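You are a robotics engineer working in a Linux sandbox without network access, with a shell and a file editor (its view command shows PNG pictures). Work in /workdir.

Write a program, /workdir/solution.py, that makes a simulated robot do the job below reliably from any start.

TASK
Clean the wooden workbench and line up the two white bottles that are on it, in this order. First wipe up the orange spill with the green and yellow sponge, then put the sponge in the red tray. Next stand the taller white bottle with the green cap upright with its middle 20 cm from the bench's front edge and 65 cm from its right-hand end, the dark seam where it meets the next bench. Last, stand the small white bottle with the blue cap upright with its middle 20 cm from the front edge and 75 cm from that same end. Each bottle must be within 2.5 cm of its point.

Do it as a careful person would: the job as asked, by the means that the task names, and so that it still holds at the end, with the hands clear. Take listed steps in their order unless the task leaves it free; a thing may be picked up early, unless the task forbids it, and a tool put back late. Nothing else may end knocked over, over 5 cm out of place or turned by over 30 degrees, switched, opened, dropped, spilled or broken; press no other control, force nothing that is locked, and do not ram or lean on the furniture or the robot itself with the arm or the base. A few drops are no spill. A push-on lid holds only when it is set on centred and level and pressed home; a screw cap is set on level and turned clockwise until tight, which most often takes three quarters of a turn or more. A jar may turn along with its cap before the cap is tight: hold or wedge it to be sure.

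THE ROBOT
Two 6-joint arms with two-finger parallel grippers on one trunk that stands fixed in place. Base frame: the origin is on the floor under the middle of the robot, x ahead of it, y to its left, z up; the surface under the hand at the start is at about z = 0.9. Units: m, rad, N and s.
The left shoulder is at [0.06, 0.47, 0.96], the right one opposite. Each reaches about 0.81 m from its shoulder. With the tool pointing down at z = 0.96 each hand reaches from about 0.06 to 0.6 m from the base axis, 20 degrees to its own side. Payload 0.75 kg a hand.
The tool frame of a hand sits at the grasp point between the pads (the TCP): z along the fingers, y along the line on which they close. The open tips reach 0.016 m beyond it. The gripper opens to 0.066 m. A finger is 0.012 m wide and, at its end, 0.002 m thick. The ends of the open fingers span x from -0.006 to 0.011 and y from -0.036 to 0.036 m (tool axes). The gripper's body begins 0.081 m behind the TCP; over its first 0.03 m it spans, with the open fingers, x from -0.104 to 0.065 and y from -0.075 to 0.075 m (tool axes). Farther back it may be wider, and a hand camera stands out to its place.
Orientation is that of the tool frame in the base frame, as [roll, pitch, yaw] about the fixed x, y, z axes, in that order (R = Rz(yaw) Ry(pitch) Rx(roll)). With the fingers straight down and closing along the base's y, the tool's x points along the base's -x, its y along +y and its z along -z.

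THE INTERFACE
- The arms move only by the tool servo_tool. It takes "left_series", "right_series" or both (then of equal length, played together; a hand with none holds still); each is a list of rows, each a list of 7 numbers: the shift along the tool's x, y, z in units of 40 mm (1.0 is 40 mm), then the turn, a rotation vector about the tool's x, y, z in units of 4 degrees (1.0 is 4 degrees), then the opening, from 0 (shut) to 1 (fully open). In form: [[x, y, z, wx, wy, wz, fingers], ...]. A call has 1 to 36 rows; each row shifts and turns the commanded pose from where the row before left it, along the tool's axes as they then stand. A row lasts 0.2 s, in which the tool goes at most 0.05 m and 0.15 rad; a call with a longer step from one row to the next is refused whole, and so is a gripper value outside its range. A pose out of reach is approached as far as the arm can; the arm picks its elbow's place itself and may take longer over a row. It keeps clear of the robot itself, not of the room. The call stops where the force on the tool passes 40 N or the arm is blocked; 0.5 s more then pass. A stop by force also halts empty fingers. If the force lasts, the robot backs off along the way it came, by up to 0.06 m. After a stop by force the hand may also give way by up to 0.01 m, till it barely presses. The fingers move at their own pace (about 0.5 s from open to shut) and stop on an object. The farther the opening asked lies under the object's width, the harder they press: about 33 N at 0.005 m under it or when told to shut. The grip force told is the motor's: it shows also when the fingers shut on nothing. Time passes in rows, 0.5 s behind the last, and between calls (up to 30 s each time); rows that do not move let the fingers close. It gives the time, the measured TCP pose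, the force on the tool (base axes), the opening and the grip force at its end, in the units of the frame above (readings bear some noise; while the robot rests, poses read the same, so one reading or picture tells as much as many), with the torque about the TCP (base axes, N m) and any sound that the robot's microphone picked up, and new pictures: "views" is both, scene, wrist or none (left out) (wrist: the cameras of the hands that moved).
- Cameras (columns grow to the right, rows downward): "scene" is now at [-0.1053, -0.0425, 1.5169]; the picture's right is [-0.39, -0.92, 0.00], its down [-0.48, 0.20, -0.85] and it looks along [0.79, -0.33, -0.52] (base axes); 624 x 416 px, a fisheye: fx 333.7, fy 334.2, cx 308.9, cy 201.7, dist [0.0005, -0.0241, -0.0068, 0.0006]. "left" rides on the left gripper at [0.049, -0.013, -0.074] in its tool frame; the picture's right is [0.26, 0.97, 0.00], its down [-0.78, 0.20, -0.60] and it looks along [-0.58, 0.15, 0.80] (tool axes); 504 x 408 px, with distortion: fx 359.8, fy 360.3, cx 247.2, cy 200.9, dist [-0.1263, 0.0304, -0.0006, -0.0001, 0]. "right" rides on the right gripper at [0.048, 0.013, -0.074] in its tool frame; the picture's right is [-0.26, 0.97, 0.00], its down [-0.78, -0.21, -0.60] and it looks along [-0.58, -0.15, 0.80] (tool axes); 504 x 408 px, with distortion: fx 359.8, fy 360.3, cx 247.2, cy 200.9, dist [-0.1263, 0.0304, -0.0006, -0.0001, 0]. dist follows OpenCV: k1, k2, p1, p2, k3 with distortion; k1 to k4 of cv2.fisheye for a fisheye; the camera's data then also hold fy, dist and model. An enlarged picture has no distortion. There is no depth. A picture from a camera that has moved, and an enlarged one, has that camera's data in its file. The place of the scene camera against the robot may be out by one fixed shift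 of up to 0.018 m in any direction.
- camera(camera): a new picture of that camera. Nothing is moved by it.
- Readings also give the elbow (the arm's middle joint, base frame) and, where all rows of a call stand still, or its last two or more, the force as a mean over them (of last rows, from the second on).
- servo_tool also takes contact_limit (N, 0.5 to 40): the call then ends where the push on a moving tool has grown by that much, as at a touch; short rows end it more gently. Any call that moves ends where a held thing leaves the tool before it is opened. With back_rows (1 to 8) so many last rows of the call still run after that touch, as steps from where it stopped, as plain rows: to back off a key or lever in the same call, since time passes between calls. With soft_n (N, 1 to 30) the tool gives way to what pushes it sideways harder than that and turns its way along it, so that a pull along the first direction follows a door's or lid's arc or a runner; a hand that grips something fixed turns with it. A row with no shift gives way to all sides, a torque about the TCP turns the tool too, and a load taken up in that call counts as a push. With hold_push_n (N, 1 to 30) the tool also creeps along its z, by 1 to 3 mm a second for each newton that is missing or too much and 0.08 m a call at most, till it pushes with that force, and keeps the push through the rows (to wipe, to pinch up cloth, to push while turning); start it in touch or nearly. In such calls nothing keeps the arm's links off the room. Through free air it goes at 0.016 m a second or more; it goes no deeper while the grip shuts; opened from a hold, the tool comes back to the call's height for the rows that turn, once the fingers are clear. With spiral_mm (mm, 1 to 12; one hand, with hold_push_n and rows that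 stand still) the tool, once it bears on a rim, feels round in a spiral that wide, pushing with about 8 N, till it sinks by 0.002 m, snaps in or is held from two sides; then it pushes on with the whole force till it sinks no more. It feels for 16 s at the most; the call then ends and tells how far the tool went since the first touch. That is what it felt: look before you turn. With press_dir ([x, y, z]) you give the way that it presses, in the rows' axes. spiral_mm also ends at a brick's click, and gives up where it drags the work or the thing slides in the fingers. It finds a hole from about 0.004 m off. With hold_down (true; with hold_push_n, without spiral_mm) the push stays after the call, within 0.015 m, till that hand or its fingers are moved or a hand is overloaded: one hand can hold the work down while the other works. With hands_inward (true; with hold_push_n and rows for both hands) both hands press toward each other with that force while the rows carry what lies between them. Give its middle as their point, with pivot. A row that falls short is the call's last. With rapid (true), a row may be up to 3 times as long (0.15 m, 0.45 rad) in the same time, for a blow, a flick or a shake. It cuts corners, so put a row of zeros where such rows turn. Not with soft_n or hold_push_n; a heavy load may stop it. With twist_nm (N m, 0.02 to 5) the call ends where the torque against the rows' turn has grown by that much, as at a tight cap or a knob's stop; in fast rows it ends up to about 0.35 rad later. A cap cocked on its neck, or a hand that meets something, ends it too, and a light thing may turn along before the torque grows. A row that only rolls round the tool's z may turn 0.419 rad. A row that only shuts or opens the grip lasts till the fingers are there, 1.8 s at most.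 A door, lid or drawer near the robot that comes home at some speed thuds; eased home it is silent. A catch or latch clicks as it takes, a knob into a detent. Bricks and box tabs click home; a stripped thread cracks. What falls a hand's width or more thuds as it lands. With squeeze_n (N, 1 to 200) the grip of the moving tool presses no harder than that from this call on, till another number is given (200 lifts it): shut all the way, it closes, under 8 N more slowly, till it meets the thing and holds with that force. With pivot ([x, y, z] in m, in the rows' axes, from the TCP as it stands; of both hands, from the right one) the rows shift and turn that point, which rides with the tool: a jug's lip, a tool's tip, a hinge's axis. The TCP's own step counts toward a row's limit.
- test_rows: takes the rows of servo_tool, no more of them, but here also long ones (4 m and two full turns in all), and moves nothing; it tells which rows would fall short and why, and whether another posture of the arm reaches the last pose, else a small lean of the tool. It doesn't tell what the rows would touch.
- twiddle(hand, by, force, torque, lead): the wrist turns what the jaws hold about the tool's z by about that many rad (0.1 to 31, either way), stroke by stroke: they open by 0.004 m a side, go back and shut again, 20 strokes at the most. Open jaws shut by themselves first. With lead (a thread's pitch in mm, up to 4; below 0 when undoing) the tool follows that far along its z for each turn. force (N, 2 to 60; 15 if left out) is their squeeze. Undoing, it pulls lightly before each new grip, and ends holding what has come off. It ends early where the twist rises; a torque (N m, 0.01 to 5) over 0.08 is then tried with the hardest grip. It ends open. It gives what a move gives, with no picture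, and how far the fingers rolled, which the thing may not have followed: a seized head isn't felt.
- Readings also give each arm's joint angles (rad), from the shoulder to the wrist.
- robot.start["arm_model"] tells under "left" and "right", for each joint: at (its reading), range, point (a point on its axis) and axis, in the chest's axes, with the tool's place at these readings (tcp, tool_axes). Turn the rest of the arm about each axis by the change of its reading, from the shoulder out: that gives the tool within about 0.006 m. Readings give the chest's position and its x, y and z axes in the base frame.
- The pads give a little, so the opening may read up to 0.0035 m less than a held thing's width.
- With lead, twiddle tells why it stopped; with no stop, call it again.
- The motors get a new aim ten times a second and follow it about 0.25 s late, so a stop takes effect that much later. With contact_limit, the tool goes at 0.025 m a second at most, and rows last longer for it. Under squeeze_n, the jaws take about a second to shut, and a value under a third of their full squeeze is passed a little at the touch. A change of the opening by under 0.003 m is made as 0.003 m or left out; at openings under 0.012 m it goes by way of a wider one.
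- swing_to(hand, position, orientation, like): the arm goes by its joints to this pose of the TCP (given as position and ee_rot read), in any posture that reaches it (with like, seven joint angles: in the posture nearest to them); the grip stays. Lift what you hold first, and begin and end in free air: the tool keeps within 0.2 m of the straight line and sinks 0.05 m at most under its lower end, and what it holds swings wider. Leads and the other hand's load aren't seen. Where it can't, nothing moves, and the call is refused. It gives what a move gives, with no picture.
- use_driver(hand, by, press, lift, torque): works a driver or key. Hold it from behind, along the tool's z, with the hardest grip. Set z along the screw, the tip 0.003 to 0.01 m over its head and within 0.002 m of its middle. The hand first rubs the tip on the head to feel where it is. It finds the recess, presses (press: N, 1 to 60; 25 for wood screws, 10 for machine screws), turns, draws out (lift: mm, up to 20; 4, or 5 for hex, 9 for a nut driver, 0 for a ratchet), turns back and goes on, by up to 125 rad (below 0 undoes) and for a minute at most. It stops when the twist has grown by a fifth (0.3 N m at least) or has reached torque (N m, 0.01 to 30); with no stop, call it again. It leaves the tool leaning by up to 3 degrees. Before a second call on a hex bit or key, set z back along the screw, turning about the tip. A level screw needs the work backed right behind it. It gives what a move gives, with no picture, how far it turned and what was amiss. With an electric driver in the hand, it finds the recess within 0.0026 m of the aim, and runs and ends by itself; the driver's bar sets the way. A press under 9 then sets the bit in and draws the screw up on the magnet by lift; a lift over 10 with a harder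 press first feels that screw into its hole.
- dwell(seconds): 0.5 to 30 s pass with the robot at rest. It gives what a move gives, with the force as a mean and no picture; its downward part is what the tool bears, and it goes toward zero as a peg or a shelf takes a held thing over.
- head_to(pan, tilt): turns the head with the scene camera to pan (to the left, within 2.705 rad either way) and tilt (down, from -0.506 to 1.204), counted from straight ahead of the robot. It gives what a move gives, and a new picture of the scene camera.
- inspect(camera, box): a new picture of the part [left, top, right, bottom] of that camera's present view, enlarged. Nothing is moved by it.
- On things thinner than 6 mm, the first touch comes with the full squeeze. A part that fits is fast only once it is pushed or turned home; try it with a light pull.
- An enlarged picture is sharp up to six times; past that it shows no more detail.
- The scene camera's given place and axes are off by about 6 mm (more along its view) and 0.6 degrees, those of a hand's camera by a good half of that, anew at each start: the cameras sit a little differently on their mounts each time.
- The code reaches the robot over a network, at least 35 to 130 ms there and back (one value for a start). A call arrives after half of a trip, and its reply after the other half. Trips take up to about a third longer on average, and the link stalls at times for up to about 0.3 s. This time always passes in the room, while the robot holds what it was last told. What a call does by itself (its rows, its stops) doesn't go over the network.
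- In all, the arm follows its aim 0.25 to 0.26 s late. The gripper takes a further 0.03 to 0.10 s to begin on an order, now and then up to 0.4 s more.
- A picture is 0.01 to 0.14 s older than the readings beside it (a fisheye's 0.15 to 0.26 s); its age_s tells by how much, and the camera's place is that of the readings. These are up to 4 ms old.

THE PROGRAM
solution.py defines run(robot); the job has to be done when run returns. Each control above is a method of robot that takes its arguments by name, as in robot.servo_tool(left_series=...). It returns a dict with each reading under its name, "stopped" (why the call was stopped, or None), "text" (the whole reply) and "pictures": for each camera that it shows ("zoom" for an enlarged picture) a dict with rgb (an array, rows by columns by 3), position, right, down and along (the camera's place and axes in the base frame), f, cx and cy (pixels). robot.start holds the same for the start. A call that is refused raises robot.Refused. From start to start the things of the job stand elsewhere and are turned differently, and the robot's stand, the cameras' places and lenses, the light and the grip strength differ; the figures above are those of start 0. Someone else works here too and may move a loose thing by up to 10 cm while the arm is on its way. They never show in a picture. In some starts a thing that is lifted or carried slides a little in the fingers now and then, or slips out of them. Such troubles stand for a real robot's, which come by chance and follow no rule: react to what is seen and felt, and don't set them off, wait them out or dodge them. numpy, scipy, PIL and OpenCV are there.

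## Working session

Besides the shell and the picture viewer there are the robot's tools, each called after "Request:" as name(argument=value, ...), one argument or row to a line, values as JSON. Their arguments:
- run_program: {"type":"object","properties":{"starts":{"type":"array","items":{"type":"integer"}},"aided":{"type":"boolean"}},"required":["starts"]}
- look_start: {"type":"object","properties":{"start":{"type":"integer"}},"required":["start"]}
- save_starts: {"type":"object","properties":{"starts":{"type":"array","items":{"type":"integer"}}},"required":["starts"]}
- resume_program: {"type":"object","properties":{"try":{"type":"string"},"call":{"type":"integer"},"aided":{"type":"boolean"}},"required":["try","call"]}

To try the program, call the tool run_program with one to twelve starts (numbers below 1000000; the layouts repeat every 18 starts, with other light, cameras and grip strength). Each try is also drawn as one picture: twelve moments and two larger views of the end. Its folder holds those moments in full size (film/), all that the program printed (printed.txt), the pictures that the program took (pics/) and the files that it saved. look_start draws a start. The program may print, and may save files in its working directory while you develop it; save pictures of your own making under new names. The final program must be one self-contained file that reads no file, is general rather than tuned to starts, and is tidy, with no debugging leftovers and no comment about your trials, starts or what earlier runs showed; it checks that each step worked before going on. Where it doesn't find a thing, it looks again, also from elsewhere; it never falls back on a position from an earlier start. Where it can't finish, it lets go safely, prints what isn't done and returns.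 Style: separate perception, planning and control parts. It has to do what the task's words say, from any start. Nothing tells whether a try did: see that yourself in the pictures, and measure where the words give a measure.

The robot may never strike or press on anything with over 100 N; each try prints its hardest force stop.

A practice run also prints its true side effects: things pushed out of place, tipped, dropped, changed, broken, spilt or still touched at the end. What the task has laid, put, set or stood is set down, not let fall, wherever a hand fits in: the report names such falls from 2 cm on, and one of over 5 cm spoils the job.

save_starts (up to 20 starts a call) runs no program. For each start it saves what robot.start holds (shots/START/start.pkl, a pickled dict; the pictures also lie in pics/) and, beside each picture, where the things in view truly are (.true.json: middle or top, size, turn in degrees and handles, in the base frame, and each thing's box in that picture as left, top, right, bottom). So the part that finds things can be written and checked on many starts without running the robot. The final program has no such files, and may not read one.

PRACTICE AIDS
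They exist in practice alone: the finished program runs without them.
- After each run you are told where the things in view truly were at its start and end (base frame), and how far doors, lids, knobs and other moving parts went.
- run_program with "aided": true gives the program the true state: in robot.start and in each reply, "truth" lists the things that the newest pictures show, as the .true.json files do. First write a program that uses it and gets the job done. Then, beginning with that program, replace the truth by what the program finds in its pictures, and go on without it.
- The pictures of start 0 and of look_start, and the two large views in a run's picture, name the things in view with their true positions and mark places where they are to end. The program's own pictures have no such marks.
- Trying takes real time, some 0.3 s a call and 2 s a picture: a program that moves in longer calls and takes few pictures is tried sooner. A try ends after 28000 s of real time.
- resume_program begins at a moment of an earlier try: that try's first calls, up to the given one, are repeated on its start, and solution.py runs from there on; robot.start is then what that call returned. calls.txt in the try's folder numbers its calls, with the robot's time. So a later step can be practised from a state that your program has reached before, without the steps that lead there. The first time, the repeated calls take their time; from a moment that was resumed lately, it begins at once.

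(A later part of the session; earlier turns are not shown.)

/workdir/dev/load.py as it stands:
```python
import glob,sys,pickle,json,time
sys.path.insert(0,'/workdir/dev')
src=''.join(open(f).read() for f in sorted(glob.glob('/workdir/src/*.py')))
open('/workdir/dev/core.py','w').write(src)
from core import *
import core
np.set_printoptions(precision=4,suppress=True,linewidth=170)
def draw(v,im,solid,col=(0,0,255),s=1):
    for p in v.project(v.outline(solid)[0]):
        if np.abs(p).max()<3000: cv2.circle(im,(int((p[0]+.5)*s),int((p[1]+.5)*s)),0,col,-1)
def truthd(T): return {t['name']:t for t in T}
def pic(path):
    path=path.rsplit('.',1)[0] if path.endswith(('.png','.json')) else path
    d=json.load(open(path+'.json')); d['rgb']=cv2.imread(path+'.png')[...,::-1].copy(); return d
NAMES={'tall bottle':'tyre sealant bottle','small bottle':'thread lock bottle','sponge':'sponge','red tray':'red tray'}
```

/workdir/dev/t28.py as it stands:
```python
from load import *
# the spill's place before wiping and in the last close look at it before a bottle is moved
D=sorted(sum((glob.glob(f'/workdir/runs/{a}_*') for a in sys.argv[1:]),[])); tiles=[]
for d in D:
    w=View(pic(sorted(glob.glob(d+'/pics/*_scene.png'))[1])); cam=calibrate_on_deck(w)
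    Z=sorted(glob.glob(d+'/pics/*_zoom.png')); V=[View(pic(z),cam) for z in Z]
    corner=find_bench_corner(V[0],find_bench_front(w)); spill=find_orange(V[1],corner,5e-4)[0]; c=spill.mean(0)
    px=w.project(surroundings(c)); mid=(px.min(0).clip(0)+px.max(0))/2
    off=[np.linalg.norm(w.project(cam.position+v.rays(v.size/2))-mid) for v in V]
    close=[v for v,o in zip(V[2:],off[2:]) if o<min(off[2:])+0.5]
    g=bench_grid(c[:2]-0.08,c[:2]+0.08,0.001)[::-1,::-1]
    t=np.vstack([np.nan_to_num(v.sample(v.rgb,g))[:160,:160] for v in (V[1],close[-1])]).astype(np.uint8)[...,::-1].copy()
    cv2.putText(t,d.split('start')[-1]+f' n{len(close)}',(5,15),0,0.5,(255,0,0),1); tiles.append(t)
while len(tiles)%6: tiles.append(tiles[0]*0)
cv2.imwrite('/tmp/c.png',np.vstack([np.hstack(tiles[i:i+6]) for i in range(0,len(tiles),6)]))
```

Request:
run_program(
  starts=[1026,1027,1028,1029,1030,1031,1032,1033,1034,1035,1036,1037],
)

```text
start 1026: the program ran to its end; ended at 161 s after 135 calls; force stops 0; side effects: none; picture: runs/042_start1026/film.png
truly, at the start (base frame, m): sponge middle [0.308, -0.208, 0.916]; red tray middle [0.498, -0.268, 0.922], turned 81.0 degrees; tyre sealant bottle middle [0.475, 0.054, 0.965], turned -173.0 degrees; tyre bench top top [0.418, -0.03, 0.9], turned -90.0 degrees; thread lock bottle middle [0.338, 0.041, 0.945], turned -64.0 degrees; tube patch middle [0.35, -0.37, 0.901], turned 90.0 degrees; tube patch middle [0.37, -0.41, 0.901], turned 90.0 degrees; tube patch middle [0.35, -0.45, 0.901], turned 90.0 degrees; air hose middle [0.687, -0.007, 0.912]
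truly, at the end (base frame, m): sponge middle [0.5, -0.28, 0.92]; red tray middle [0.498, -0.268, 0.922], turned 81.0 degrees; tyre sealant bottle middle [0.471, -0.132, 0.965], turned -158.0 degrees; tyre bench top top [0.418, -0.03, 0.9], turned -90.0 degrees; thread lock bottle middle [0.471, -0.033, 0.945], turned -77.0 degrees; tube patch middle [0.35, -0.45, 0.901], turned 90.0 degrees; scooter wheel middle [0.42, 0.57, 0.925], turned -70.0 degrees; tube patch middle [0.37, -0.41, 0.901], turned 90.0 degrees; tube patch middle [0.35, -0.37, 0.901], turned 90.0 degrees; half-filled inner tube middle [0.45, -0.63, 0.915], turned 130.0 degrees; rubber mallet middle [0.595, 0.27, 0.929], turned 90.0 degrees
truly, parts that move: tyre inflator vent button slides from 0 (shut) to 3 (open) mm: -0 at the start, -0 to -0 on the way, -0 at the end; tyre inflator fill button slides from 0 (shut) to 3 (open) mm: -0 at the start, -0 to -0 on the way, -0 at the end; tyre inflator pressure dial turns from 0 (shut) to 120 (open) degrees: -0 at the start, -0 to -0 on the way, -0 at the end; bead breaker lever turns from 0 (shut) to 70 (open) degrees: -0 at the start, -0 to -0 on the way, -0 at the end; patch press start button slides from 0 (shut) to 3 (open) mm: -0 at the start, -0 to -0 on the way, -0 at the end
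The job is done.

start 1027: the program ran to its end; ended at 194 s after 155 calls; force stops 1, the hardest at 40 N; side effects: none; picture: runs/042_start1027/film.png
truly, at the start (base frame, m): sponge middle [0.261, 0.021, 0.916]; red tray middle [0.45, -0.18, 0.922], turned 90.0 degrees; tyre sealant bottle middle [0.428, 0.266, 0.965], turned -68.0 degrees; tyre bench top top [0.368, 0.12, 0.9], turned -90.0 degrees; thread lock bottle middle [0.323, 0.281, 0.945], turned -138.0 degrees; tube patch middle [0.3, -0.22, 0.901], turned 90.0 degrees; tube patch middle [0.32, -0.26, 0.901], turned 90.0 degrees; tube patch middle [0.3, -0.3, 0.901], turned 90.0 degrees; air hose middle [0.637, 0.143, 0.912]; rubber mallet middle [0.545, 0.42, 0.929], turned 90.0 degrees
truly, at the end (base frame, m): sponge middle [0.467, -0.193, 0.92]; red tray middle [0.454, -0.179, 0.922], turned 90.0 degrees; tyre sealant bottle middle [0.421, 0.018, 0.965], turned -66.0 degrees; tyre bench top top [0.368, 0.12, 0.9], turned -90.0 degrees; thread lock bottle middle [0.424, 0.118, 0.945], turned -157.0 degrees; half-filled inner tube middle [0.4, -0.48, 0.915], turned 130.0 degrees; tube patch middle [0.3, -0.3, 0.901], turned 90.0 degrees; half-filled inner tube middle [0.36, -0.75, 0.915], turned 130.0 degrees; rubber mallet middle [0.545, 0.42, 0.929], turned 90.0 degrees; scooter wheel middle [0.37, 0.72, 0.925], turned -70.0 degrees; tube patch middle [0.32, -0.26, 0.901], turned 90.0 degrees; patch press power switch middle [0.58, -0.555, 0.924], turned to -0.0 degrees (shut 0.0, open 50.0); tube patch middle [0.3, -0.22, 0.901], turned 90.0 degrees; patch press start button middle [0.593, -0.5, 0.93], slid to -0.0 (shut 0.0, open 0.003)
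truly, parts that move: patch press power switch turns from 0 (shut) to 50 (open) degrees: -0 at the start, -0 to -0 on the way, -0 at the end; patch press start button slides from 0 (shut) to 3 (open) mm: -0 at the start, -0 to -0 on the way, -0 at the end; tyre inflator vent button slides from 0 (shut) to 3 (open) mm: -0 at the start, -0 to -0 on the way, -0 at the end; tyre inflator fill button slides from 0 (shut) to 3 (open) mm: -0 at the start, -0 to -0 on the way, -0 at the end; tyre inflator pressure dial turns from 0 (shut) to 120 (open) degrees: -0 at the start, -0 to -0 on the way, -0 at the end; bead breaker lever turns from 0 (shut) to 70 (open) degrees: -0 at the start, -0 to -0 on the way, -0 at the end; compressor power switch turns from 0 (shut) to 50 (open) degrees: -0 at the start, -0 to -0 on the way, -0 at the end
The job is done.

start 1028: the program ran to its end; ended at 146 s after 131 calls; force stops 0; side effects: none; picture: runs/042_start1028/film.png
truly, at the start (base frame, m): sponge middle [0.449, -0.091, 0.916]; red tray middle [0.455, -0.283, 0.922], turned 74.0 degrees; tyre sealant bottle middle [0.457, 0.163, 0.965], turned 166.0 degrees; tyre bench top top [0.368, 0.07, 0.9], turned -90.0 degrees; thread lock bottle middle [0.356, 0.157, 0.945], turned 57.0 degrees; tube patch middle [0.3, -0.27, 0.901], turned 90.0 degrees; tube patch middle [0.32, -0.31, 0.901], turned 90.0 degrees; tube patch middle [0.3, -0.35, 0.901], turned 90.0 degrees; air hose middle [0.637, 0.093, 0.912]
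truly, at the end (base frame, m): sponge middle [0.45, -0.298, 0.92]; red tray middle [0.455, -0.283, 0.922], turned 74.0 degrees; tyre sealant bottle middle [0.421, -0.031, 0.965], turned 148.0 degrees; tyre bench top top [0.368, 0.07, 0.9], turned -90.0 degrees; thread lock bottle middle [0.421, 0.068, 0.945], turned 47.0 degrees; half-filled inner tube middle [0.4, -0.53, 0.915], turned 130.0 degrees; tube patch middle [0.3, -0.35, 0.901], turned 90.0 degrees; scooter wheel middle [0.37, 0.67, 0.925], turned -70.0 degrees; tube patch middle [0.32, -0.31, 0.901], turned 90.0 degrees; rubber mallet middle [0.545, 0.37, 0.929], turned 90.0 degrees; tube patch middle [0.3, -0.27, 0.901], turned 90.0 degrees; half-filled inner tube middle [0.36, -0.8, 0.915], turned 130.0 degrees; patch press start button middle [0.593, -0.55, 0.93], slid to -0.0 (shut 0.0, open 0.003); patch press power switch middle [0.58, -0.605, 0.924], turned to -0.0 degrees (shut 0.0, open 50.0)
truly, parts that move: patch press start button slides from 0 (shut) to 3 (open) mm: -0 at the start, -0 to -0 on the way, -0 at the end; patch press power switch turns from 0 (shut) to 50 (open) degrees: -0 at the start, -0 to -0 on the way, -0 at the end; bead breaker lever turns from 0 (shut) to 70 (open) degrees: -0 at the start, -0 to -0 on the way, -0 at the end; tyre inflator vent button slides from 0 (shut) to 3 (open) mm: -0 at the start, -0 to -0 on the way, -0 at the end; tyre inflator fill button slides from 0 (shut) to 3 (open) mm: -0 at the start, -0 to -0 on the way, -0 at the end; tyre inflator pressure dial turns from 0 (shut) to 120 (open) degrees: -0 at the start, -0 to -0 on the way, -0 at the end; compressor power switch turns from 0 (shut) to 50 (open) degrees: -0 at the start, -0 to -0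 on the way, -0 at the end
The job is done.

start 1029: the program ran to its end; ended at 168 s after 147 calls; force stops 0; side effects: none; picture: runs/042_start1029/film.png
truly, at the start (base frame, m): sponge middle [0.272, -0.16, 0.916]; red tray middle [0.446, -0.335, 0.922], turned -94.0 degrees; tyre sealant bottle middle [0.433, 0.192, 0.965], turned 91.0 degrees; tyre bench top top [0.368, 0.02, 0.9], turned -90.0 degrees; thread lock bottle middle [0.365, 0.185, 0.945], turned 148.0 degrees; tube patch middle [0.3, -0.32, 0.901], turned 90.0 degrees; tube patch middle [0.32, -0.36, 0.901], turned 90.0 degrees; tube patch middle [0.3, -0.4, 0.901], turned 90.0 degrees; air hose middle [0.637, 0.044, 0.912]
truly, at the end (base frame, m): sponge middle [0.448, -0.353, 0.92]; red tray middle [0.446, -0.335, 0.922], turned -94.0 degrees; tyre sealant bottle middle [0.409, -0.078, 0.965], turned 159.0 degrees; tyre bench top top [0.368, 0.02, 0.9], turned -90.0 degrees; thread lock bottle middle [0.406, 0.018, 0.945], turned -176.0 degrees; half-filled inner tube middle [0.4, -0.58, 0.915], turned 130.0 degrees; tube patch middle [0.3, -0.4, 0.901], turned 90.0 degrees; scooter wheel middle [0.37, 0.62, 0.925], turned -70.0 degrees; tube patch middle [0.32, -0.36, 0.901], turned 90.0 degrees; tube patch middle [0.3, -0.32, 0.901], turned 90.0 degrees; rubber mallet middle [0.545, 0.32, 0.929], turned 90.0 degrees; patch press start button middle [0.593, -0.6, 0.93], slid to -0.0 (shut 0.0, open 0.003); patch press power switch middle [0.581, -0.655, 0.924], turned to -0.0 degrees (shut 0.0, open 50.0); half-filled inner tube middle [0.36, -0.85, 0.915], turned 130.0 degrees
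truly, parts that move: patch press start button slides from 0 (shut) to 3 (open) mm: -0 at the start, -0 to -0 on the way, -0 at the end; patch press power switch turns from 0 (shut) to 50 (open) degrees: -0 at the start, -0 to -0 on the way, -0 at the end; tyre inflator vent button slides from 0 (shut) to 3 (open) mm: -0 at the start, -0 to -0 on the way, -0 at the end; tyre inflator fill button slides from 0 (shut) to 3 (open) mm: -0 at the start, -0 to -0 on the way, -0 at the end; tyre inflator pressure dial turns from 0 (shut) to 120 (open) degrees: -0 at the start, -0 to -0 on the way, -0 at the end; bead breaker lever turns from 0 (shut) to 70 (open) degrees: -0 at the start, -0 to -0 on the way, -0 at the end; compressor power switch turns from 0 (shut) to 50 (open) degrees: -0 at the start, -0 to -0 on the way, -0 at the end; compressor drain valve turns from 0 (shut) to 90 (open) degrees: -0 at the start, -0 to -0 on the way, -0 at the end
The job is done.

start 1030: the program ran to its end; ended at 165 s after 136 calls; force stops 0; side effects: none; picture: runs/042_start1030/film.png
truly, at the start (base frame, m): sponge middle [0.324, -0.212, 0.916]; red tray middle [0.468, -0.333, 0.922], turned 180.0 degrees; tyre sealant bottle middle [0.426, 0.131, 0.965], turned -106.0 degrees; tyre bench top top [0.368, 0.02, 0.9], turned -90.0 degrees; thread lock bottle middle [0.365, 0.122, 0.945], turned -98.0 degrees; tube patch middle [0.3, -0.32, 0.901], turned 90.0 degrees; tube patch middle [0.32, -0.36, 0.901], turned 90.0 degrees; tube patch middle [0.3, -0.4, 0.901], turned 90.0 degrees; air hose middle [0.637, 0.043, 0.912]; air chuck middle [0.71, -0.085, 0.957], turned -90.0 degrees; half-filled inner tube middle [0.4, -0.58, 0.915],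 turned 130.0 degrees
truly, at the end (base frame, m): sponge middle [0.486, -0.333, 0.92]; red tray middle [0.468, -0.333, 0.922], turned 180.0 degrees; tyre sealant bottle middle [0.411, -0.082, 0.965], turned -48.0 degrees; tyre bench top top [0.368, 0.02, 0.9], turned -90.0 degrees; thread lock bottle middle [0.421, 0.015, 0.945], turned -103.0 degrees; half-filled inner tube middle [0.4, -0.58, 0.915], turned 130.0 degrees; tube patch middle [0.3, -0.4, 0.901], turned 90.0 degrees; scooter wheel middle [0.37, 0.62, 0.925], turned -70.0 degrees; tube patch middle [0.32, -0.36, 0.901], turned 90.0 degrees; tube patch middle [0.3, -0.32, 0.901], turned 90.0 degrees; rubber mallet middle [0.545, 0.32, 0.929], turned 90.0 degrees; patch press start button middle [0.593, -0.6, 0.93], slid to -0.0 (shut 0.0, open 0.003); patch press power switch middle [0.58, -0.655, 0.924], turned to -0.0 degrees (shut 0.0, open 50.0); half-filled inner tube middle [0.36, -0.85, 0.915], turned 130.0 degrees
truly, parts that move: patch press start button slides from 0 (shut) to 3 (open) mm: -0 at the start, -0 to -0 on the way, -0 at the end; patch press power switch turns from 0 (shut) to 50 (open) degrees: -0 at the start, -0 to -0 on the way, -0 at the end; tyre inflator vent button slides from 0 (shut) to 3 (open) mm: -0 at the start, -0 to -0 on the way, -0 at the end; tyre inflator fill button slides from 0 (shut) to 3 (open) mm: -0 at the start, -0 to -0 on the way, -0 at the end; tyre inflator pressure dial turns from 0 (shut) to 120 (open) degrees: -0 at the start, -0 to -0 on the way, -0 at the end; bead breaker lever turns from 0 (shut) to 70 (open) degrees: -0 at the start, -0 to -0 on the way, -0 at the end; compressor power switch turns from 0 (shut) to 50 (open) degrees: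 -0 at the start, -0 to -0 on the way, -0 at the end; compressor drain valve turns from 0 (shut) to 90 (open) degrees: -0 at the start, -0 to -0 on the way, -0 at the end
The job is done.

start 1031: the program ran to its end; ended at 188 s after 156 calls; force stops 0; side effects: none; picture: runs/042_start1031/film.png
truly, at the start (base frame, m): sponge middle [0.408, -0.208, 0.916]; red tray middle [0.475, -0.354, 0.922], turned -7.0 degrees; tyre sealant bottle middle [0.515, 0.1, 0.965], turned 126.0 degrees; tyre bench top top [0.418, 0.02, 0.9], turned -90.0 degrees; thread lock bottle middle [0.299, 0.128, 0.945], turned 60.0 degrees; tube patch middle [0.35, -0.32, 0.901], turned 90.0 degrees; tube patch middle [0.37, -0.36, 0.901], turned 90.0 degrees; tube patch middle [0.35, -0.4, 0.901], turned 90.0 degrees; air hose middle [0.687, 0.044, 0.912]
truly, at the end (base frame, m): sponge middle [0.492, -0.361, 0.92]; red tray middle [0.475, -0.355, 0.922], turned -7.0 degrees; tyre sealant bottle middle [0.467, -0.087, 0.965], turned 124.0 degrees; tyre bench top top [0.418, 0.02, 0.9], turned -90.0 degrees; thread lock bottle middle [0.468, 0.012, 0.945], turned 79.0 degrees; tube patch middle [0.35, -0.4, 0.901], turned 90.0 degrees; half-filled inner tube middle [0.45, -0.58, 0.915], turned 130.0 degrees; tube patch middle [0.37, -0.36, 0.901], turned 90.0 degrees; scooter wheel middle [0.42, 0.62, 0.925], turned -70.0 degrees; tube patch middle [0.35, -0.32, 0.901], turned 90.0 degrees; rubber mallet middle [0.595, 0.32, 0.929], turned 90.0 degrees; half-filled inner tube middle [0.41, -0.85, 0.915], turned 130.0 degrees; patch press start button middle [0.643, -0.6, 0.93], slid to -0.0 (shut 0.0, open 0.003)
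truly, parts that move: patch press start button slides from 0 (shut) to 3 (open) mm: -0 at the start, -0 to -0 on the way, -0 at the end; patch press power switch turns from 0 (shut) to 50 (open) degrees: -0 at the start, -0 to -0 on the way, -0 at the end; tyre inflator vent button slides from 0 (shut) to 3 (open) mm: -0 at the start, -0 to -0 on the way, -0 at the end; tyre inflator fill button slides from 0 (shut) to 3 (open) mm: -0 at the start, -0 to -0 on the way, -0 at the end; tyre inflator pressure dial turns from 0 (shut) to 120 (open) degrees: -0 at the start, -0 to -0 on the way, -0 at the end; bead breaker lever turns from 0 (shut) to 70 (open) degrees: -0 at the start, -0 to -0 on the way, -0 at the end; compressor power switch turns from 0 (shut) to 50 (open) degrees: -0 at the start, -0 to -0 on the way, -0 at the end
The job is done.

start 1032: the program ran to its end; ended at 162 s after 135 calls; force stops 1, the hardest at 40 N; side effects: none; picture: runs/042_start1032/film.png
truly, at the start (base frame, m): sponge middle [0.351, -0.063, 0.916]; red tray middle [0.481, -0.232, 0.922], turned -9.0 degrees; tyre sealant bottle middle [0.502, 0.095, 0.965], turned -90.0 degrees; tyre bench top top [0.418, 0.02, 0.9], turned -90.0 degrees; thread lock bottle middle [0.317, 0.088, 0.945], turned 66.0 degrees; tube patch middle [0.35, -0.32, 0.901], turned 90.0 degrees; tube patch middle [0.37, -0.36, 0.901], turned 90.0 degrees; tube patch middle [0.35, -0.4, 0.901], turned 90.0 degrees
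truly, at the end (base frame, m): sponge middle [0.48, -0.234, 0.92]; red tray middle [0.481, -0.232, 0.922], turned -9.0 degrees; tyre sealant bottle middle [0.468, -0.084, 0.965], turned -72.0 degrees; tyre bench top top [0.418, 0.02, 0.9], turned -90.0 degrees; thread lock bottle middle [0.471, 0.016, 0.945], turned 81.0 degrees; tube patch middle [0.35, -0.4, 0.901], turned 90.0 degrees; half-filled inner tube middle [0.45, -0.58, 0.915], turned 130.0 degrees; tube patch middle [0.37, -0.36, 0.901], turned 90.0 degrees; scooter wheel middle [0.42, 0.62, 0.925], turned -70.0 degrees; tube patch middle [0.35, -0.32, 0.901], turned 90.0 degrees; rubber mallet middle [0.595, 0.32, 0.929], turned 90.0 degrees; half-filled inner tube middle [0.41, -0.85, 0.915], turned 130.0 degrees; patch press start button middle [0.643, -0.6, 0.93], slid to -0.0 (shut 0.0, open 0.003); patch press power switch middle [0.63, -0.655, 0.924], turned to -0.0 degrees (shut 0.0, open 50.0)
truly, parts that move: patch press power switch turns from 0 (shut) to 50 (open) degrees: -0 at the start, -0 to -0 on the way, -0 at the end; patch press start button slides from 0 (shut) to 3 (open) mm: -0 at the start, -0 to -0 on the way, -0 at the end; tyre inflator vent button slides from 0 (shut) to 3 (open) mm: -0 at the start, -0 to -0 on the way, -0 at the end; tyre inflator fill button slides from 0 (shut) to 3 (open) mm: -0 at the start, -0 to -0 on the way, -0 at the end; tyre inflator pressure dial turns from 0 (shut) to 120 (open) degrees: -0 at the start, -0 to -0 on the way, -0 at the end; bead breaker lever turns from 0 (shut) to 70 (open) degrees: -0 at the start, -0 to -0 on the way, -0 at the end; compressor power switch turns from 0 (shut) to 50 (open) degrees: -0 at the start, -0 to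 -0 on the way, -0 at the end
The job is done.

start 1033: the program ran to its end; ended at 167 s after 139 calls; force stops 0; side effects: none; picture: runs/042_start1033/film.png
truly, at the start (base frame, m): sponge middle [0.3, -0.16, 0.916]; red tray middle [0.454, -0.326, 0.922], turned -70.0 degrees; tyre sealant bottle middle [0.426, 0.099, 0.965], turned 60.0 degrees; tyre bench top top [0.368, 0.02, 0.9], turned -90.0 degrees; thread lock bottle middle [0.304, 0.106, 0.945], turned -68.0 degrees; tube patch middle [0.3, -0.32, 0.901], turned 90.0 degrees; tube patch middle [0.32, -0.36, 0.901], turned 90.0 degrees; tube patch middle [0.3, -0.4, 0.901], turned 90.0 degrees; air hose middle [0.637, 0.043, 0.912]; air chuck middle [0.71, -0.085, 0.957], turned -90.0 degrees; half-filled inner tube middle [0.4, -0.58, 0.915], turned 130.0 degrees
truly, at the end (base frame, m): sponge middle [0.427, -0.261, 0.92]; red tray middle [0.421, -0.261, 0.922], turned -70.0 degrees; tyre sealant bottle middle [0.422, -0.079, 0.965], turned 25.0 degrees; tyre bench top top [0.368, 0.02, 0.9], turned -90.0 degrees; thread lock bottle middle [0.421, 0.017, 0.945], turned -71.0 degrees; half-filled inner tube middle [0.4, -0.58, 0.915], turned 130.0 degrees; tube patch middle [0.3, -0.4, 0.901], turned 90.0 degrees; tube patch middle [0.32, -0.36, 0.901], turned 90.0 degrees; scooter wheel middle [0.37, 0.62, 0.925], turned -70.0 degrees; tube patch middle [0.3, -0.32, 0.901], turned 90.0 degrees; rubber mallet middle [0.545, 0.32, 0.929], turned 90.0 degrees; patch press start button middle [0.593, -0.6, 0.93], slid to -0.0 (shut 0.0, open 0.003); patch press power switch middle [0.58, -0.655, 0.924], turned to -0.0 degrees (shut 0.0, open 50.0); half-filled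 inner tube middle [0.36, -0.85, 0.915], turned 130.0 degrees
truly, parts that move: patch press start button slides from 0 (shut) to 3 (open) mm: -0 at the start, -0 to -0 on the way, -0 at the end; patch press power switch turns from 0 (shut) to 50 (open) degrees: -0 at the start, -0 to -0 on the way, -0 at the end; tyre inflator vent button slides from 0 (shut) to 3 (open) mm: -0 at the start, -0 to -0 on the way, -0 at the end; tyre inflator fill button slides from 0 (shut) to 3 (open) mm: -0 at the start, -0 to -0 on the way, -0 at the end; tyre inflator pressure dial turns from 0 (shut) to 120 (open) degrees: -0 at the start, -0 to -0 on the way, -0 at the end; bead breaker lever turns from 0 (shut) to 70 (open) degrees: -0 at the start, -0 to -0 on the way, -0 at the end
The job is done.

start 1034: the program ran to its end; ended at 168 s after 136 calls; force stops 1, the hardest at 40 N; side effects: none; picture: runs/042_start1034/film.png
truly, at the start (base frame, m): sponge middle [0.316, -0.14, 0.916]; red tray middle [0.481, -0.149, 0.922], turned -180.0 degrees; tyre sealant bottle middle [0.483, 0.178, 0.965], turned -26.0 degrees; tyre bench top top [0.418, 0.07, 0.9], turned -90.0 degrees; thread lock bottle middle [0.401, 0.179, 0.945], turned -2.0 degrees; tube patch middle [0.35, -0.27, 0.901], turned 90.0 degrees; tube patch middle [0.37, -0.31, 0.901], turned 90.0 degrees; tube patch middle [0.35, -0.35, 0.901], turned 90.0 degrees; air hose middle [0.687, 0.094, 0.912]; rubber mallet middle [0.595, 0.37, 0.929], turned 90.0 degrees
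truly, at the end (base frame, m): sponge middle [0.468, -0.147, 0.92]; red tray middle [0.481, -0.149, 0.922], turned -180.0 degrees; tyre sealant bottle middle [0.472, -0.033, 0.965], turned 15.0 degrees; tyre bench top top [0.418, 0.07, 0.9], turned -90.0 degrees; thread lock bottle middle [0.46, 0.066, 0.945], turned 2.0 degrees; half-filled inner tube middle [0.45, -0.53, 0.915], turned 130.0 degrees; tube patch middle [0.35, -0.35, 0.901], turned 90.0 degrees; scooter wheel middle [0.42, 0.67, 0.925], turned -70.0 degrees; tube patch middle [0.37, -0.31, 0.901], turned 90.0 degrees; tube patch middle [0.35, -0.27, 0.901], turned 90.0 degrees; half-filled inner tube middle [0.41, -0.8, 0.915], turned 130.0 degrees; rubber mallet middle [0.595, 0.37, 0.929], turned 90.0 degrees; patch press power switch middle [0.631, -0.605, 0.924], turned to -0.0 degrees (shut 0.0, open 50.0); patch press start button middle [0.643, -0.55, 0.93], slid to -0.0 (shut 0.0, open 0.003)
truly, parts that move: patch press power switch turns from 0 (shut) to 50 (open) degrees: -0 at the start, -0 to -0 on the way, -0 at the end; patch press start button slides from 0 (shut) to 3 (open) mm: -0 at the start, -0 to -0 on the way, -0 at the end; tyre inflator vent button slides from 0 (shut) to 3 (open) mm: -0 at the start, -0 to -0 on the way, -0 at the end; tyre inflator fill button slides from 0 (shut) to 3 (open) mm: -0 at the start, -0 to -0 on the way, -0 at the end; tyre inflator pressure dial turns from 0 (shut) to 120 (open) degrees: -0 at the start, -0 to -0 on the way, -0 at the end; bead breaker lever turns from 0 (shut) to 70 (open) degrees: -0 at the start, -0 to -0 on the way, -0 at the end; compressor power switch turns from 0 (shut) to 50 (open) degrees: -0 at the start, -0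 to -0 on the way, -0 at the end
The job is done.

start 1035: the program ran to its end; ended at 151 s after 135 calls; force stops 0; side effects: none; picture: runs/042_start1035/film.png
truly, at the start (base frame, m): sponge middle [0.41, -0.147, 0.916]; red tray middle [0.525, -0.343, 0.922], turned 91.0 degrees; tyre sealant bottle middle [0.489, 0.169, 0.965], turned 92.0 degrees; tyre bench top top [0.418, 0.02, 0.9], turned -90.0 degrees; thread lock bottle middle [0.429, 0.196, 0.945], turned 52.0 degrees; tube patch middle [0.35, -0.32, 0.901], turned 90.0 degrees; tube patch middle [0.37, -0.36, 0.901], turned 90.0 degrees; tube patch middle [0.35, -0.4, 0.901], turned 90.0 degrees
truly, at the end (base frame, m): sponge middle [0.53, -0.352, 0.92]; red tray middle [0.524, -0.348, 0.922], turned 91.0 degrees; tyre sealant bottle middle [0.469, -0.082, 0.965], turned 52.0 degrees; tyre bench top top [0.418, 0.02, 0.9], turned -90.0 degrees; thread lock bottle middle [0.47, 0.017, 0.945], turned 42.0 degrees; tube patch middle [0.35, -0.4, 0.901], turned 90.0 degrees; half-filled inner tube middle [0.45, -0.58, 0.915], turned 130.0 degrees; tube patch middle [0.37, -0.36, 0.901], turned 90.0 degrees; scooter wheel middle [0.42, 0.62, 0.925], turned -70.0 degrees; tube patch middle [0.35, -0.32, 0.901], turned 90.0 degrees; rubber mallet middle [0.595, 0.32, 0.929], turned 90.0 degrees; half-filled inner tube middle [0.41, -0.85, 0.915], turned 130.0 degrees; patch press start button middle [0.643, -0.6, 0.93], slid to -0.0 (shut 0.0, open 0.003)
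truly, parts that move: patch press start button slides from 0 (shut) to 3 (open) mm: -0 at the start, -0 to -0 on the way, -0 at the end; patch press power switch turns from 0 (shut) to 50 (open) degrees: -0 at the start, -0 to -0 on the way, -0 at the end; tyre inflator vent button slides from 0 (shut) to 3 (open) mm: -0 at the start, -0 to -0 on the way, -0 at the end; tyre inflator fill button slides from 0 (shut) to 3 (open) mm: -0 at the start, -0 to -0 on the way, -0 at the end; tyre inflator pressure dial turns from 0 (shut) to 120 (open) degrees: -0 at the start, -0 to -0 on the way, -0 at the end; bead breaker lever turns from 0 (shut) to 70 (open) degrees: -0 at the start, -0 to -0 on the way, -0 at the end; compressor power switch turns from 0 (shut) to 50 (open) degrees: -0 at the start, -0 to -0 on the way, -0 at the end
The job is done.

start 1036: the program ran to its end; ended at 174 s after 140 calls; force stops 1, the hardest at 40 N; side effects: none; picture: runs/042_start1036/film.png
truly, at the start (base frame, m): sponge middle [0.405, -0.148, 0.916]; red tray middle [0.447, -0.337, 0.922], turned 167.0 degrees; tyre sealant bottle middle [0.441, 0.126, 0.965], turned 99.0 degrees; tyre bench top top [0.368, 0.02, 0.9], turned -90.0 degrees; thread lock bottle middle [0.261, 0.155, 0.945], turned -34.0 degrees; tube patch middle [0.3, -0.32, 0.901], turned 90.0 degrees; tube patch middle [0.32, -0.36, 0.901], turned 90.0 degrees; tube patch middle [0.3, -0.4, 0.901], turned 90.0 degrees; air hose middle [0.637, 0.043, 0.912]
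truly, at the end (base frame, m): sponge middle [0.46, -0.339, 0.92]; red tray middle [0.447, -0.337, 0.922], turned 167.0 degrees; tyre sealant bottle middle [0.419, -0.082, 0.965], turned 73.0 degrees; tyre bench top top [0.368, 0.02, 0.9], turned -90.0 degrees; thread lock bottle middle [0.423, 0.015, 0.945], turned -12.0 degrees; half-filled inner tube middle [0.4, -0.58, 0.915], turned 130.0 degrees; tube patch middle [0.3, -0.4, 0.901], turned 90.0 degrees; scooter wheel middle [0.37, 0.62, 0.925], turned -70.0 degrees; tube patch middle [0.32, -0.36, 0.901], turned 90.0 degrees; tube patch middle [0.3, -0.32, 0.901], turned 90.0 degrees; rubber mallet middle [0.545, 0.32, 0.929], turned 90.0 degrees; patch press start button middle [0.593, -0.6, 0.93], slid to -0.0 (shut 0.0, open 0.003); patch press power switch middle [0.58, -0.655, 0.924], turned to -0.0 degrees (shut 0.0, open 50.0); half-filled inner tube middle [0.36, -0.85, 0.915], turned 130.0 degrees
truly, parts that move: patch press start button slides from 0 (shut) to 3 (open) mm: -0 at the start, -0 to -0 on the way, -0 at the end; patch press power switch turns from 0 (shut) to 50 (open) degrees: -0 at the start, -0 to -0 on the way, -0 at the end; tyre inflator vent button slides from 0 (shut) to 3 (open) mm: -0 at the start, -0 to -0 on the way, -0 at the end; tyre inflator fill button slides from 0 (shut) to 3 (open) mm: -0 at the start, -0 to -0 on the way, -0 at the end; tyre inflator pressure dial turns from 0 (shut) to 120 (open) degrees: -0 at the start, -0 to -0 on the way, -0 at the end; bead breaker lever turns from 0 (shut) to 70 (open) degrees: -0 at the start, -0 to -0 on the way, -0 at the end; compressor power switch turns from 0 (shut) to 50 (open) degrees: -0 at the start, -0 to -0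 on the way, -0 at the end
The job is done.

start 1037: the program ran to its end; ended at 153 s after 132 calls; force stops 0; side effects: none; picture: runs/042_start1037/film.png
truly, at the start (base frame, m): sponge middle [0.282, -0.176, 0.916]; red tray middle [0.456, -0.243, 0.922], turned -107.0 degrees; tyre sealant bottle middle [0.422, 0.122, 0.965], turned -136.0 degrees; tyre bench top top [0.368, 0.02, 0.9], turned -90.0 degrees; thread lock bottle middle [0.321, 0.107, 0.945], turned 114.0 degrees; tube patch middle [0.3, -0.32, 0.901], turned 90.0 degrees; tube patch middle [0.32, -0.36, 0.901], turned 90.0 degrees; tube patch middle [0.3, -0.4, 0.901], turned 90.0 degrees; air hose middle [0.637, 0.043, 0.912]; air chuck middle [0.71, -0.085, 0.957], turned -90.0 degrees; rubber mallet middle [0.545, 0.32, 0.929], turned 90.0 degrees
truly, at the end (base frame, m): sponge middle [0.453, -0.254, 0.92]; red tray middle [0.456, -0.243, 0.922], turned -107.0 degrees; tyre sealant bottle middle [0.419, -0.082, 0.965], turned -131.0 degrees; tyre bench top top [0.368, 0.02, 0.9], turned -90.0 degrees; thread lock bottle middle [0.419, 0.014, 0.945], turned 118.0 degrees; half-filled inner tube middle [0.4, -0.58, 0.915], turned 130.0 degrees; tube patch middle [0.3, -0.4, 0.901], turned 90.0 degrees; scooter wheel middle [0.37, 0.62, 0.925], turned -70.0 degrees; tube patch middle [0.32, -0.36, 0.901], turned 90.0 degrees; tube patch middle [0.3, -0.32, 0.901], turned 90.0 degrees; rubber mallet middle [0.545, 0.32, 0.929], turned 90.0 degrees; patch press start button middle [0.593, -0.6, 0.93], slid to -0.0 (shut 0.0, open 0.003); patch press power switch middle [0.58, -0.655, 0.924], turned to -0.0 degrees (shut 0.0, open 50.0); half-filled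 inner tube middle [0.36, -0.85, 0.915], turned 130.0 degrees
truly, parts that move: patch press start button slides from 0 (shut) to 3 (open) mm: -0 at the start, -0 to -0 on the way, -0 at the end; patch press power switch turns from 0 (shut) to 50 (open) degrees: -0 at the start, -0 to -0 on the way, -0 at the end; tyre inflator vent button slides from 0 (shut) to 3 (open) mm: -0 at the start, -0 to -0 on the way, -0 at the end; tyre inflator fill button slides from 0 (shut) to 3 (open) mm: -0 at the start, -0 to -0 on the way, -0 at the end; tyre inflator pressure dial turns from 0 (shut) to 120 (open) degrees: -0 at the start, -0 to -0 on the way, -0 at the end; bead breaker lever turns from 0 (shut) to 70 (open) degrees: -0 at the start, -0 to -0 on the way, -0 at the end; compressor power switch turns from 0 (shut) to 50 (open) degrees: -0 at the start, -0 to -0 on the way, -0 at the end
The job is done.
```

```bash
cd /workdir && python3 dev/t28.py 042; cd dev && python3 t27.py 042; cd ..; for s in $(seq 1026 1037); do echo -n "$s: "; cat runs/042_start$s/printed.txt | tr '\n' ' '; echo; done; ls runs/042_start1033 runs/042_start1033/pics; grep -n -i -E "stop" runs/042_start10{27,32,34,36}/calls.txt | head; head -20 runs/042_start1032/calls.txt
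```

```text
1026: The job is done. 
1027: The job is done. 
1028: The job is done. 
1029: The job is done. 
1030: The job is done. 
1031: The job is done. 
1032: The job is done. 
1033: The job is done. 
1034: The job is done. 
1035: The job is done. 
1036: The job is done. 
1037: The job is done. 
runs/042_start1033:
calls.txt
film
film.png
pics
printed.txt
solution.py

runs/042_start1033/pics:
000_left.json
000_left.png
000_right.json
000_right.png
000_scene.json
000_scene.png
004_scene.json
004_scene.png
005_zoom.json
005_zoom.png
006_zoom.json
006_zoom.png
007_zoom.json
007_zoom.png
008_zoom.json
008_zoom.png
009_zoom.json
009_zoom.png
010_zoom.json
010_zoom.png
011_zoom.json
011_zoom.png
017_zoom.json
017_zoom.png
018_right.json
018_right.png
021_right.json
021_right.png
034_right.json
034_right.png
043_zoom.json
043_zoom.png
058_zoom.json
058_zoom.png
059_zoom.json
059_zoom.png
063_zoom.json
063_zoom.png
064_zoom.json
064_zoom.png
076_right.json
076_right.png
081_zoom.json
081_zoom.png
082_zoom.json
082_zoom.png
083_zoom.json
083_zoom.png
084_zoom.json
084_zoom.png
085_zoom.json
085_zoom.png
087_zoom.json
087_zoom.png
096_zoom.json
096_zoom.png
097_right.json
097_right.png
099_right.json
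099_right.png
109_zoom.json
109_zoom.png
110_zoom.json
110_zoom.png
124_zoom.json
124_zoom.png
125_zoom.json
125_zoom.png
126_zoom.json
126_zoom.png
127_zoom.json
127_zoom.png
128_zoom.json
128_zoom.png
134_zoom.json
134_zoom.png
135_left.json
135_left.png
137_left.json
137_left.png
145_zoom.json
145_zoom.png
146_zoom.json
146_zoom.png
159_zoom.json
159_zoom.png
160_zoom.json
160_zoom.png
161_zoom.json
161_zoom.png
162_zoom.json
162_zoom.png
163_zoom.json
163_zoom.png
1 3.0 s servo_tool
2 6.4 s servo_tool
3 7.9 s head_to
4 8.3 s inspect
5 8.4 s inspect
6 8.7 s inspect
7 9.0 s inspect
8 9.5 s inspect
9 11.1 s inspect
10 11.3 s inspect
11 16.6 s servo_tool
12 18.2 s servo_tool
13 19.6 s servo_tool
14 21.0 s servo_tool
15 21.8 s servo_tool
16 21.9 s inspect
17 22.1 s camera
18 23.5 s servo_tool
19 23.6 s camera
20 25.2 s servo_tool
```

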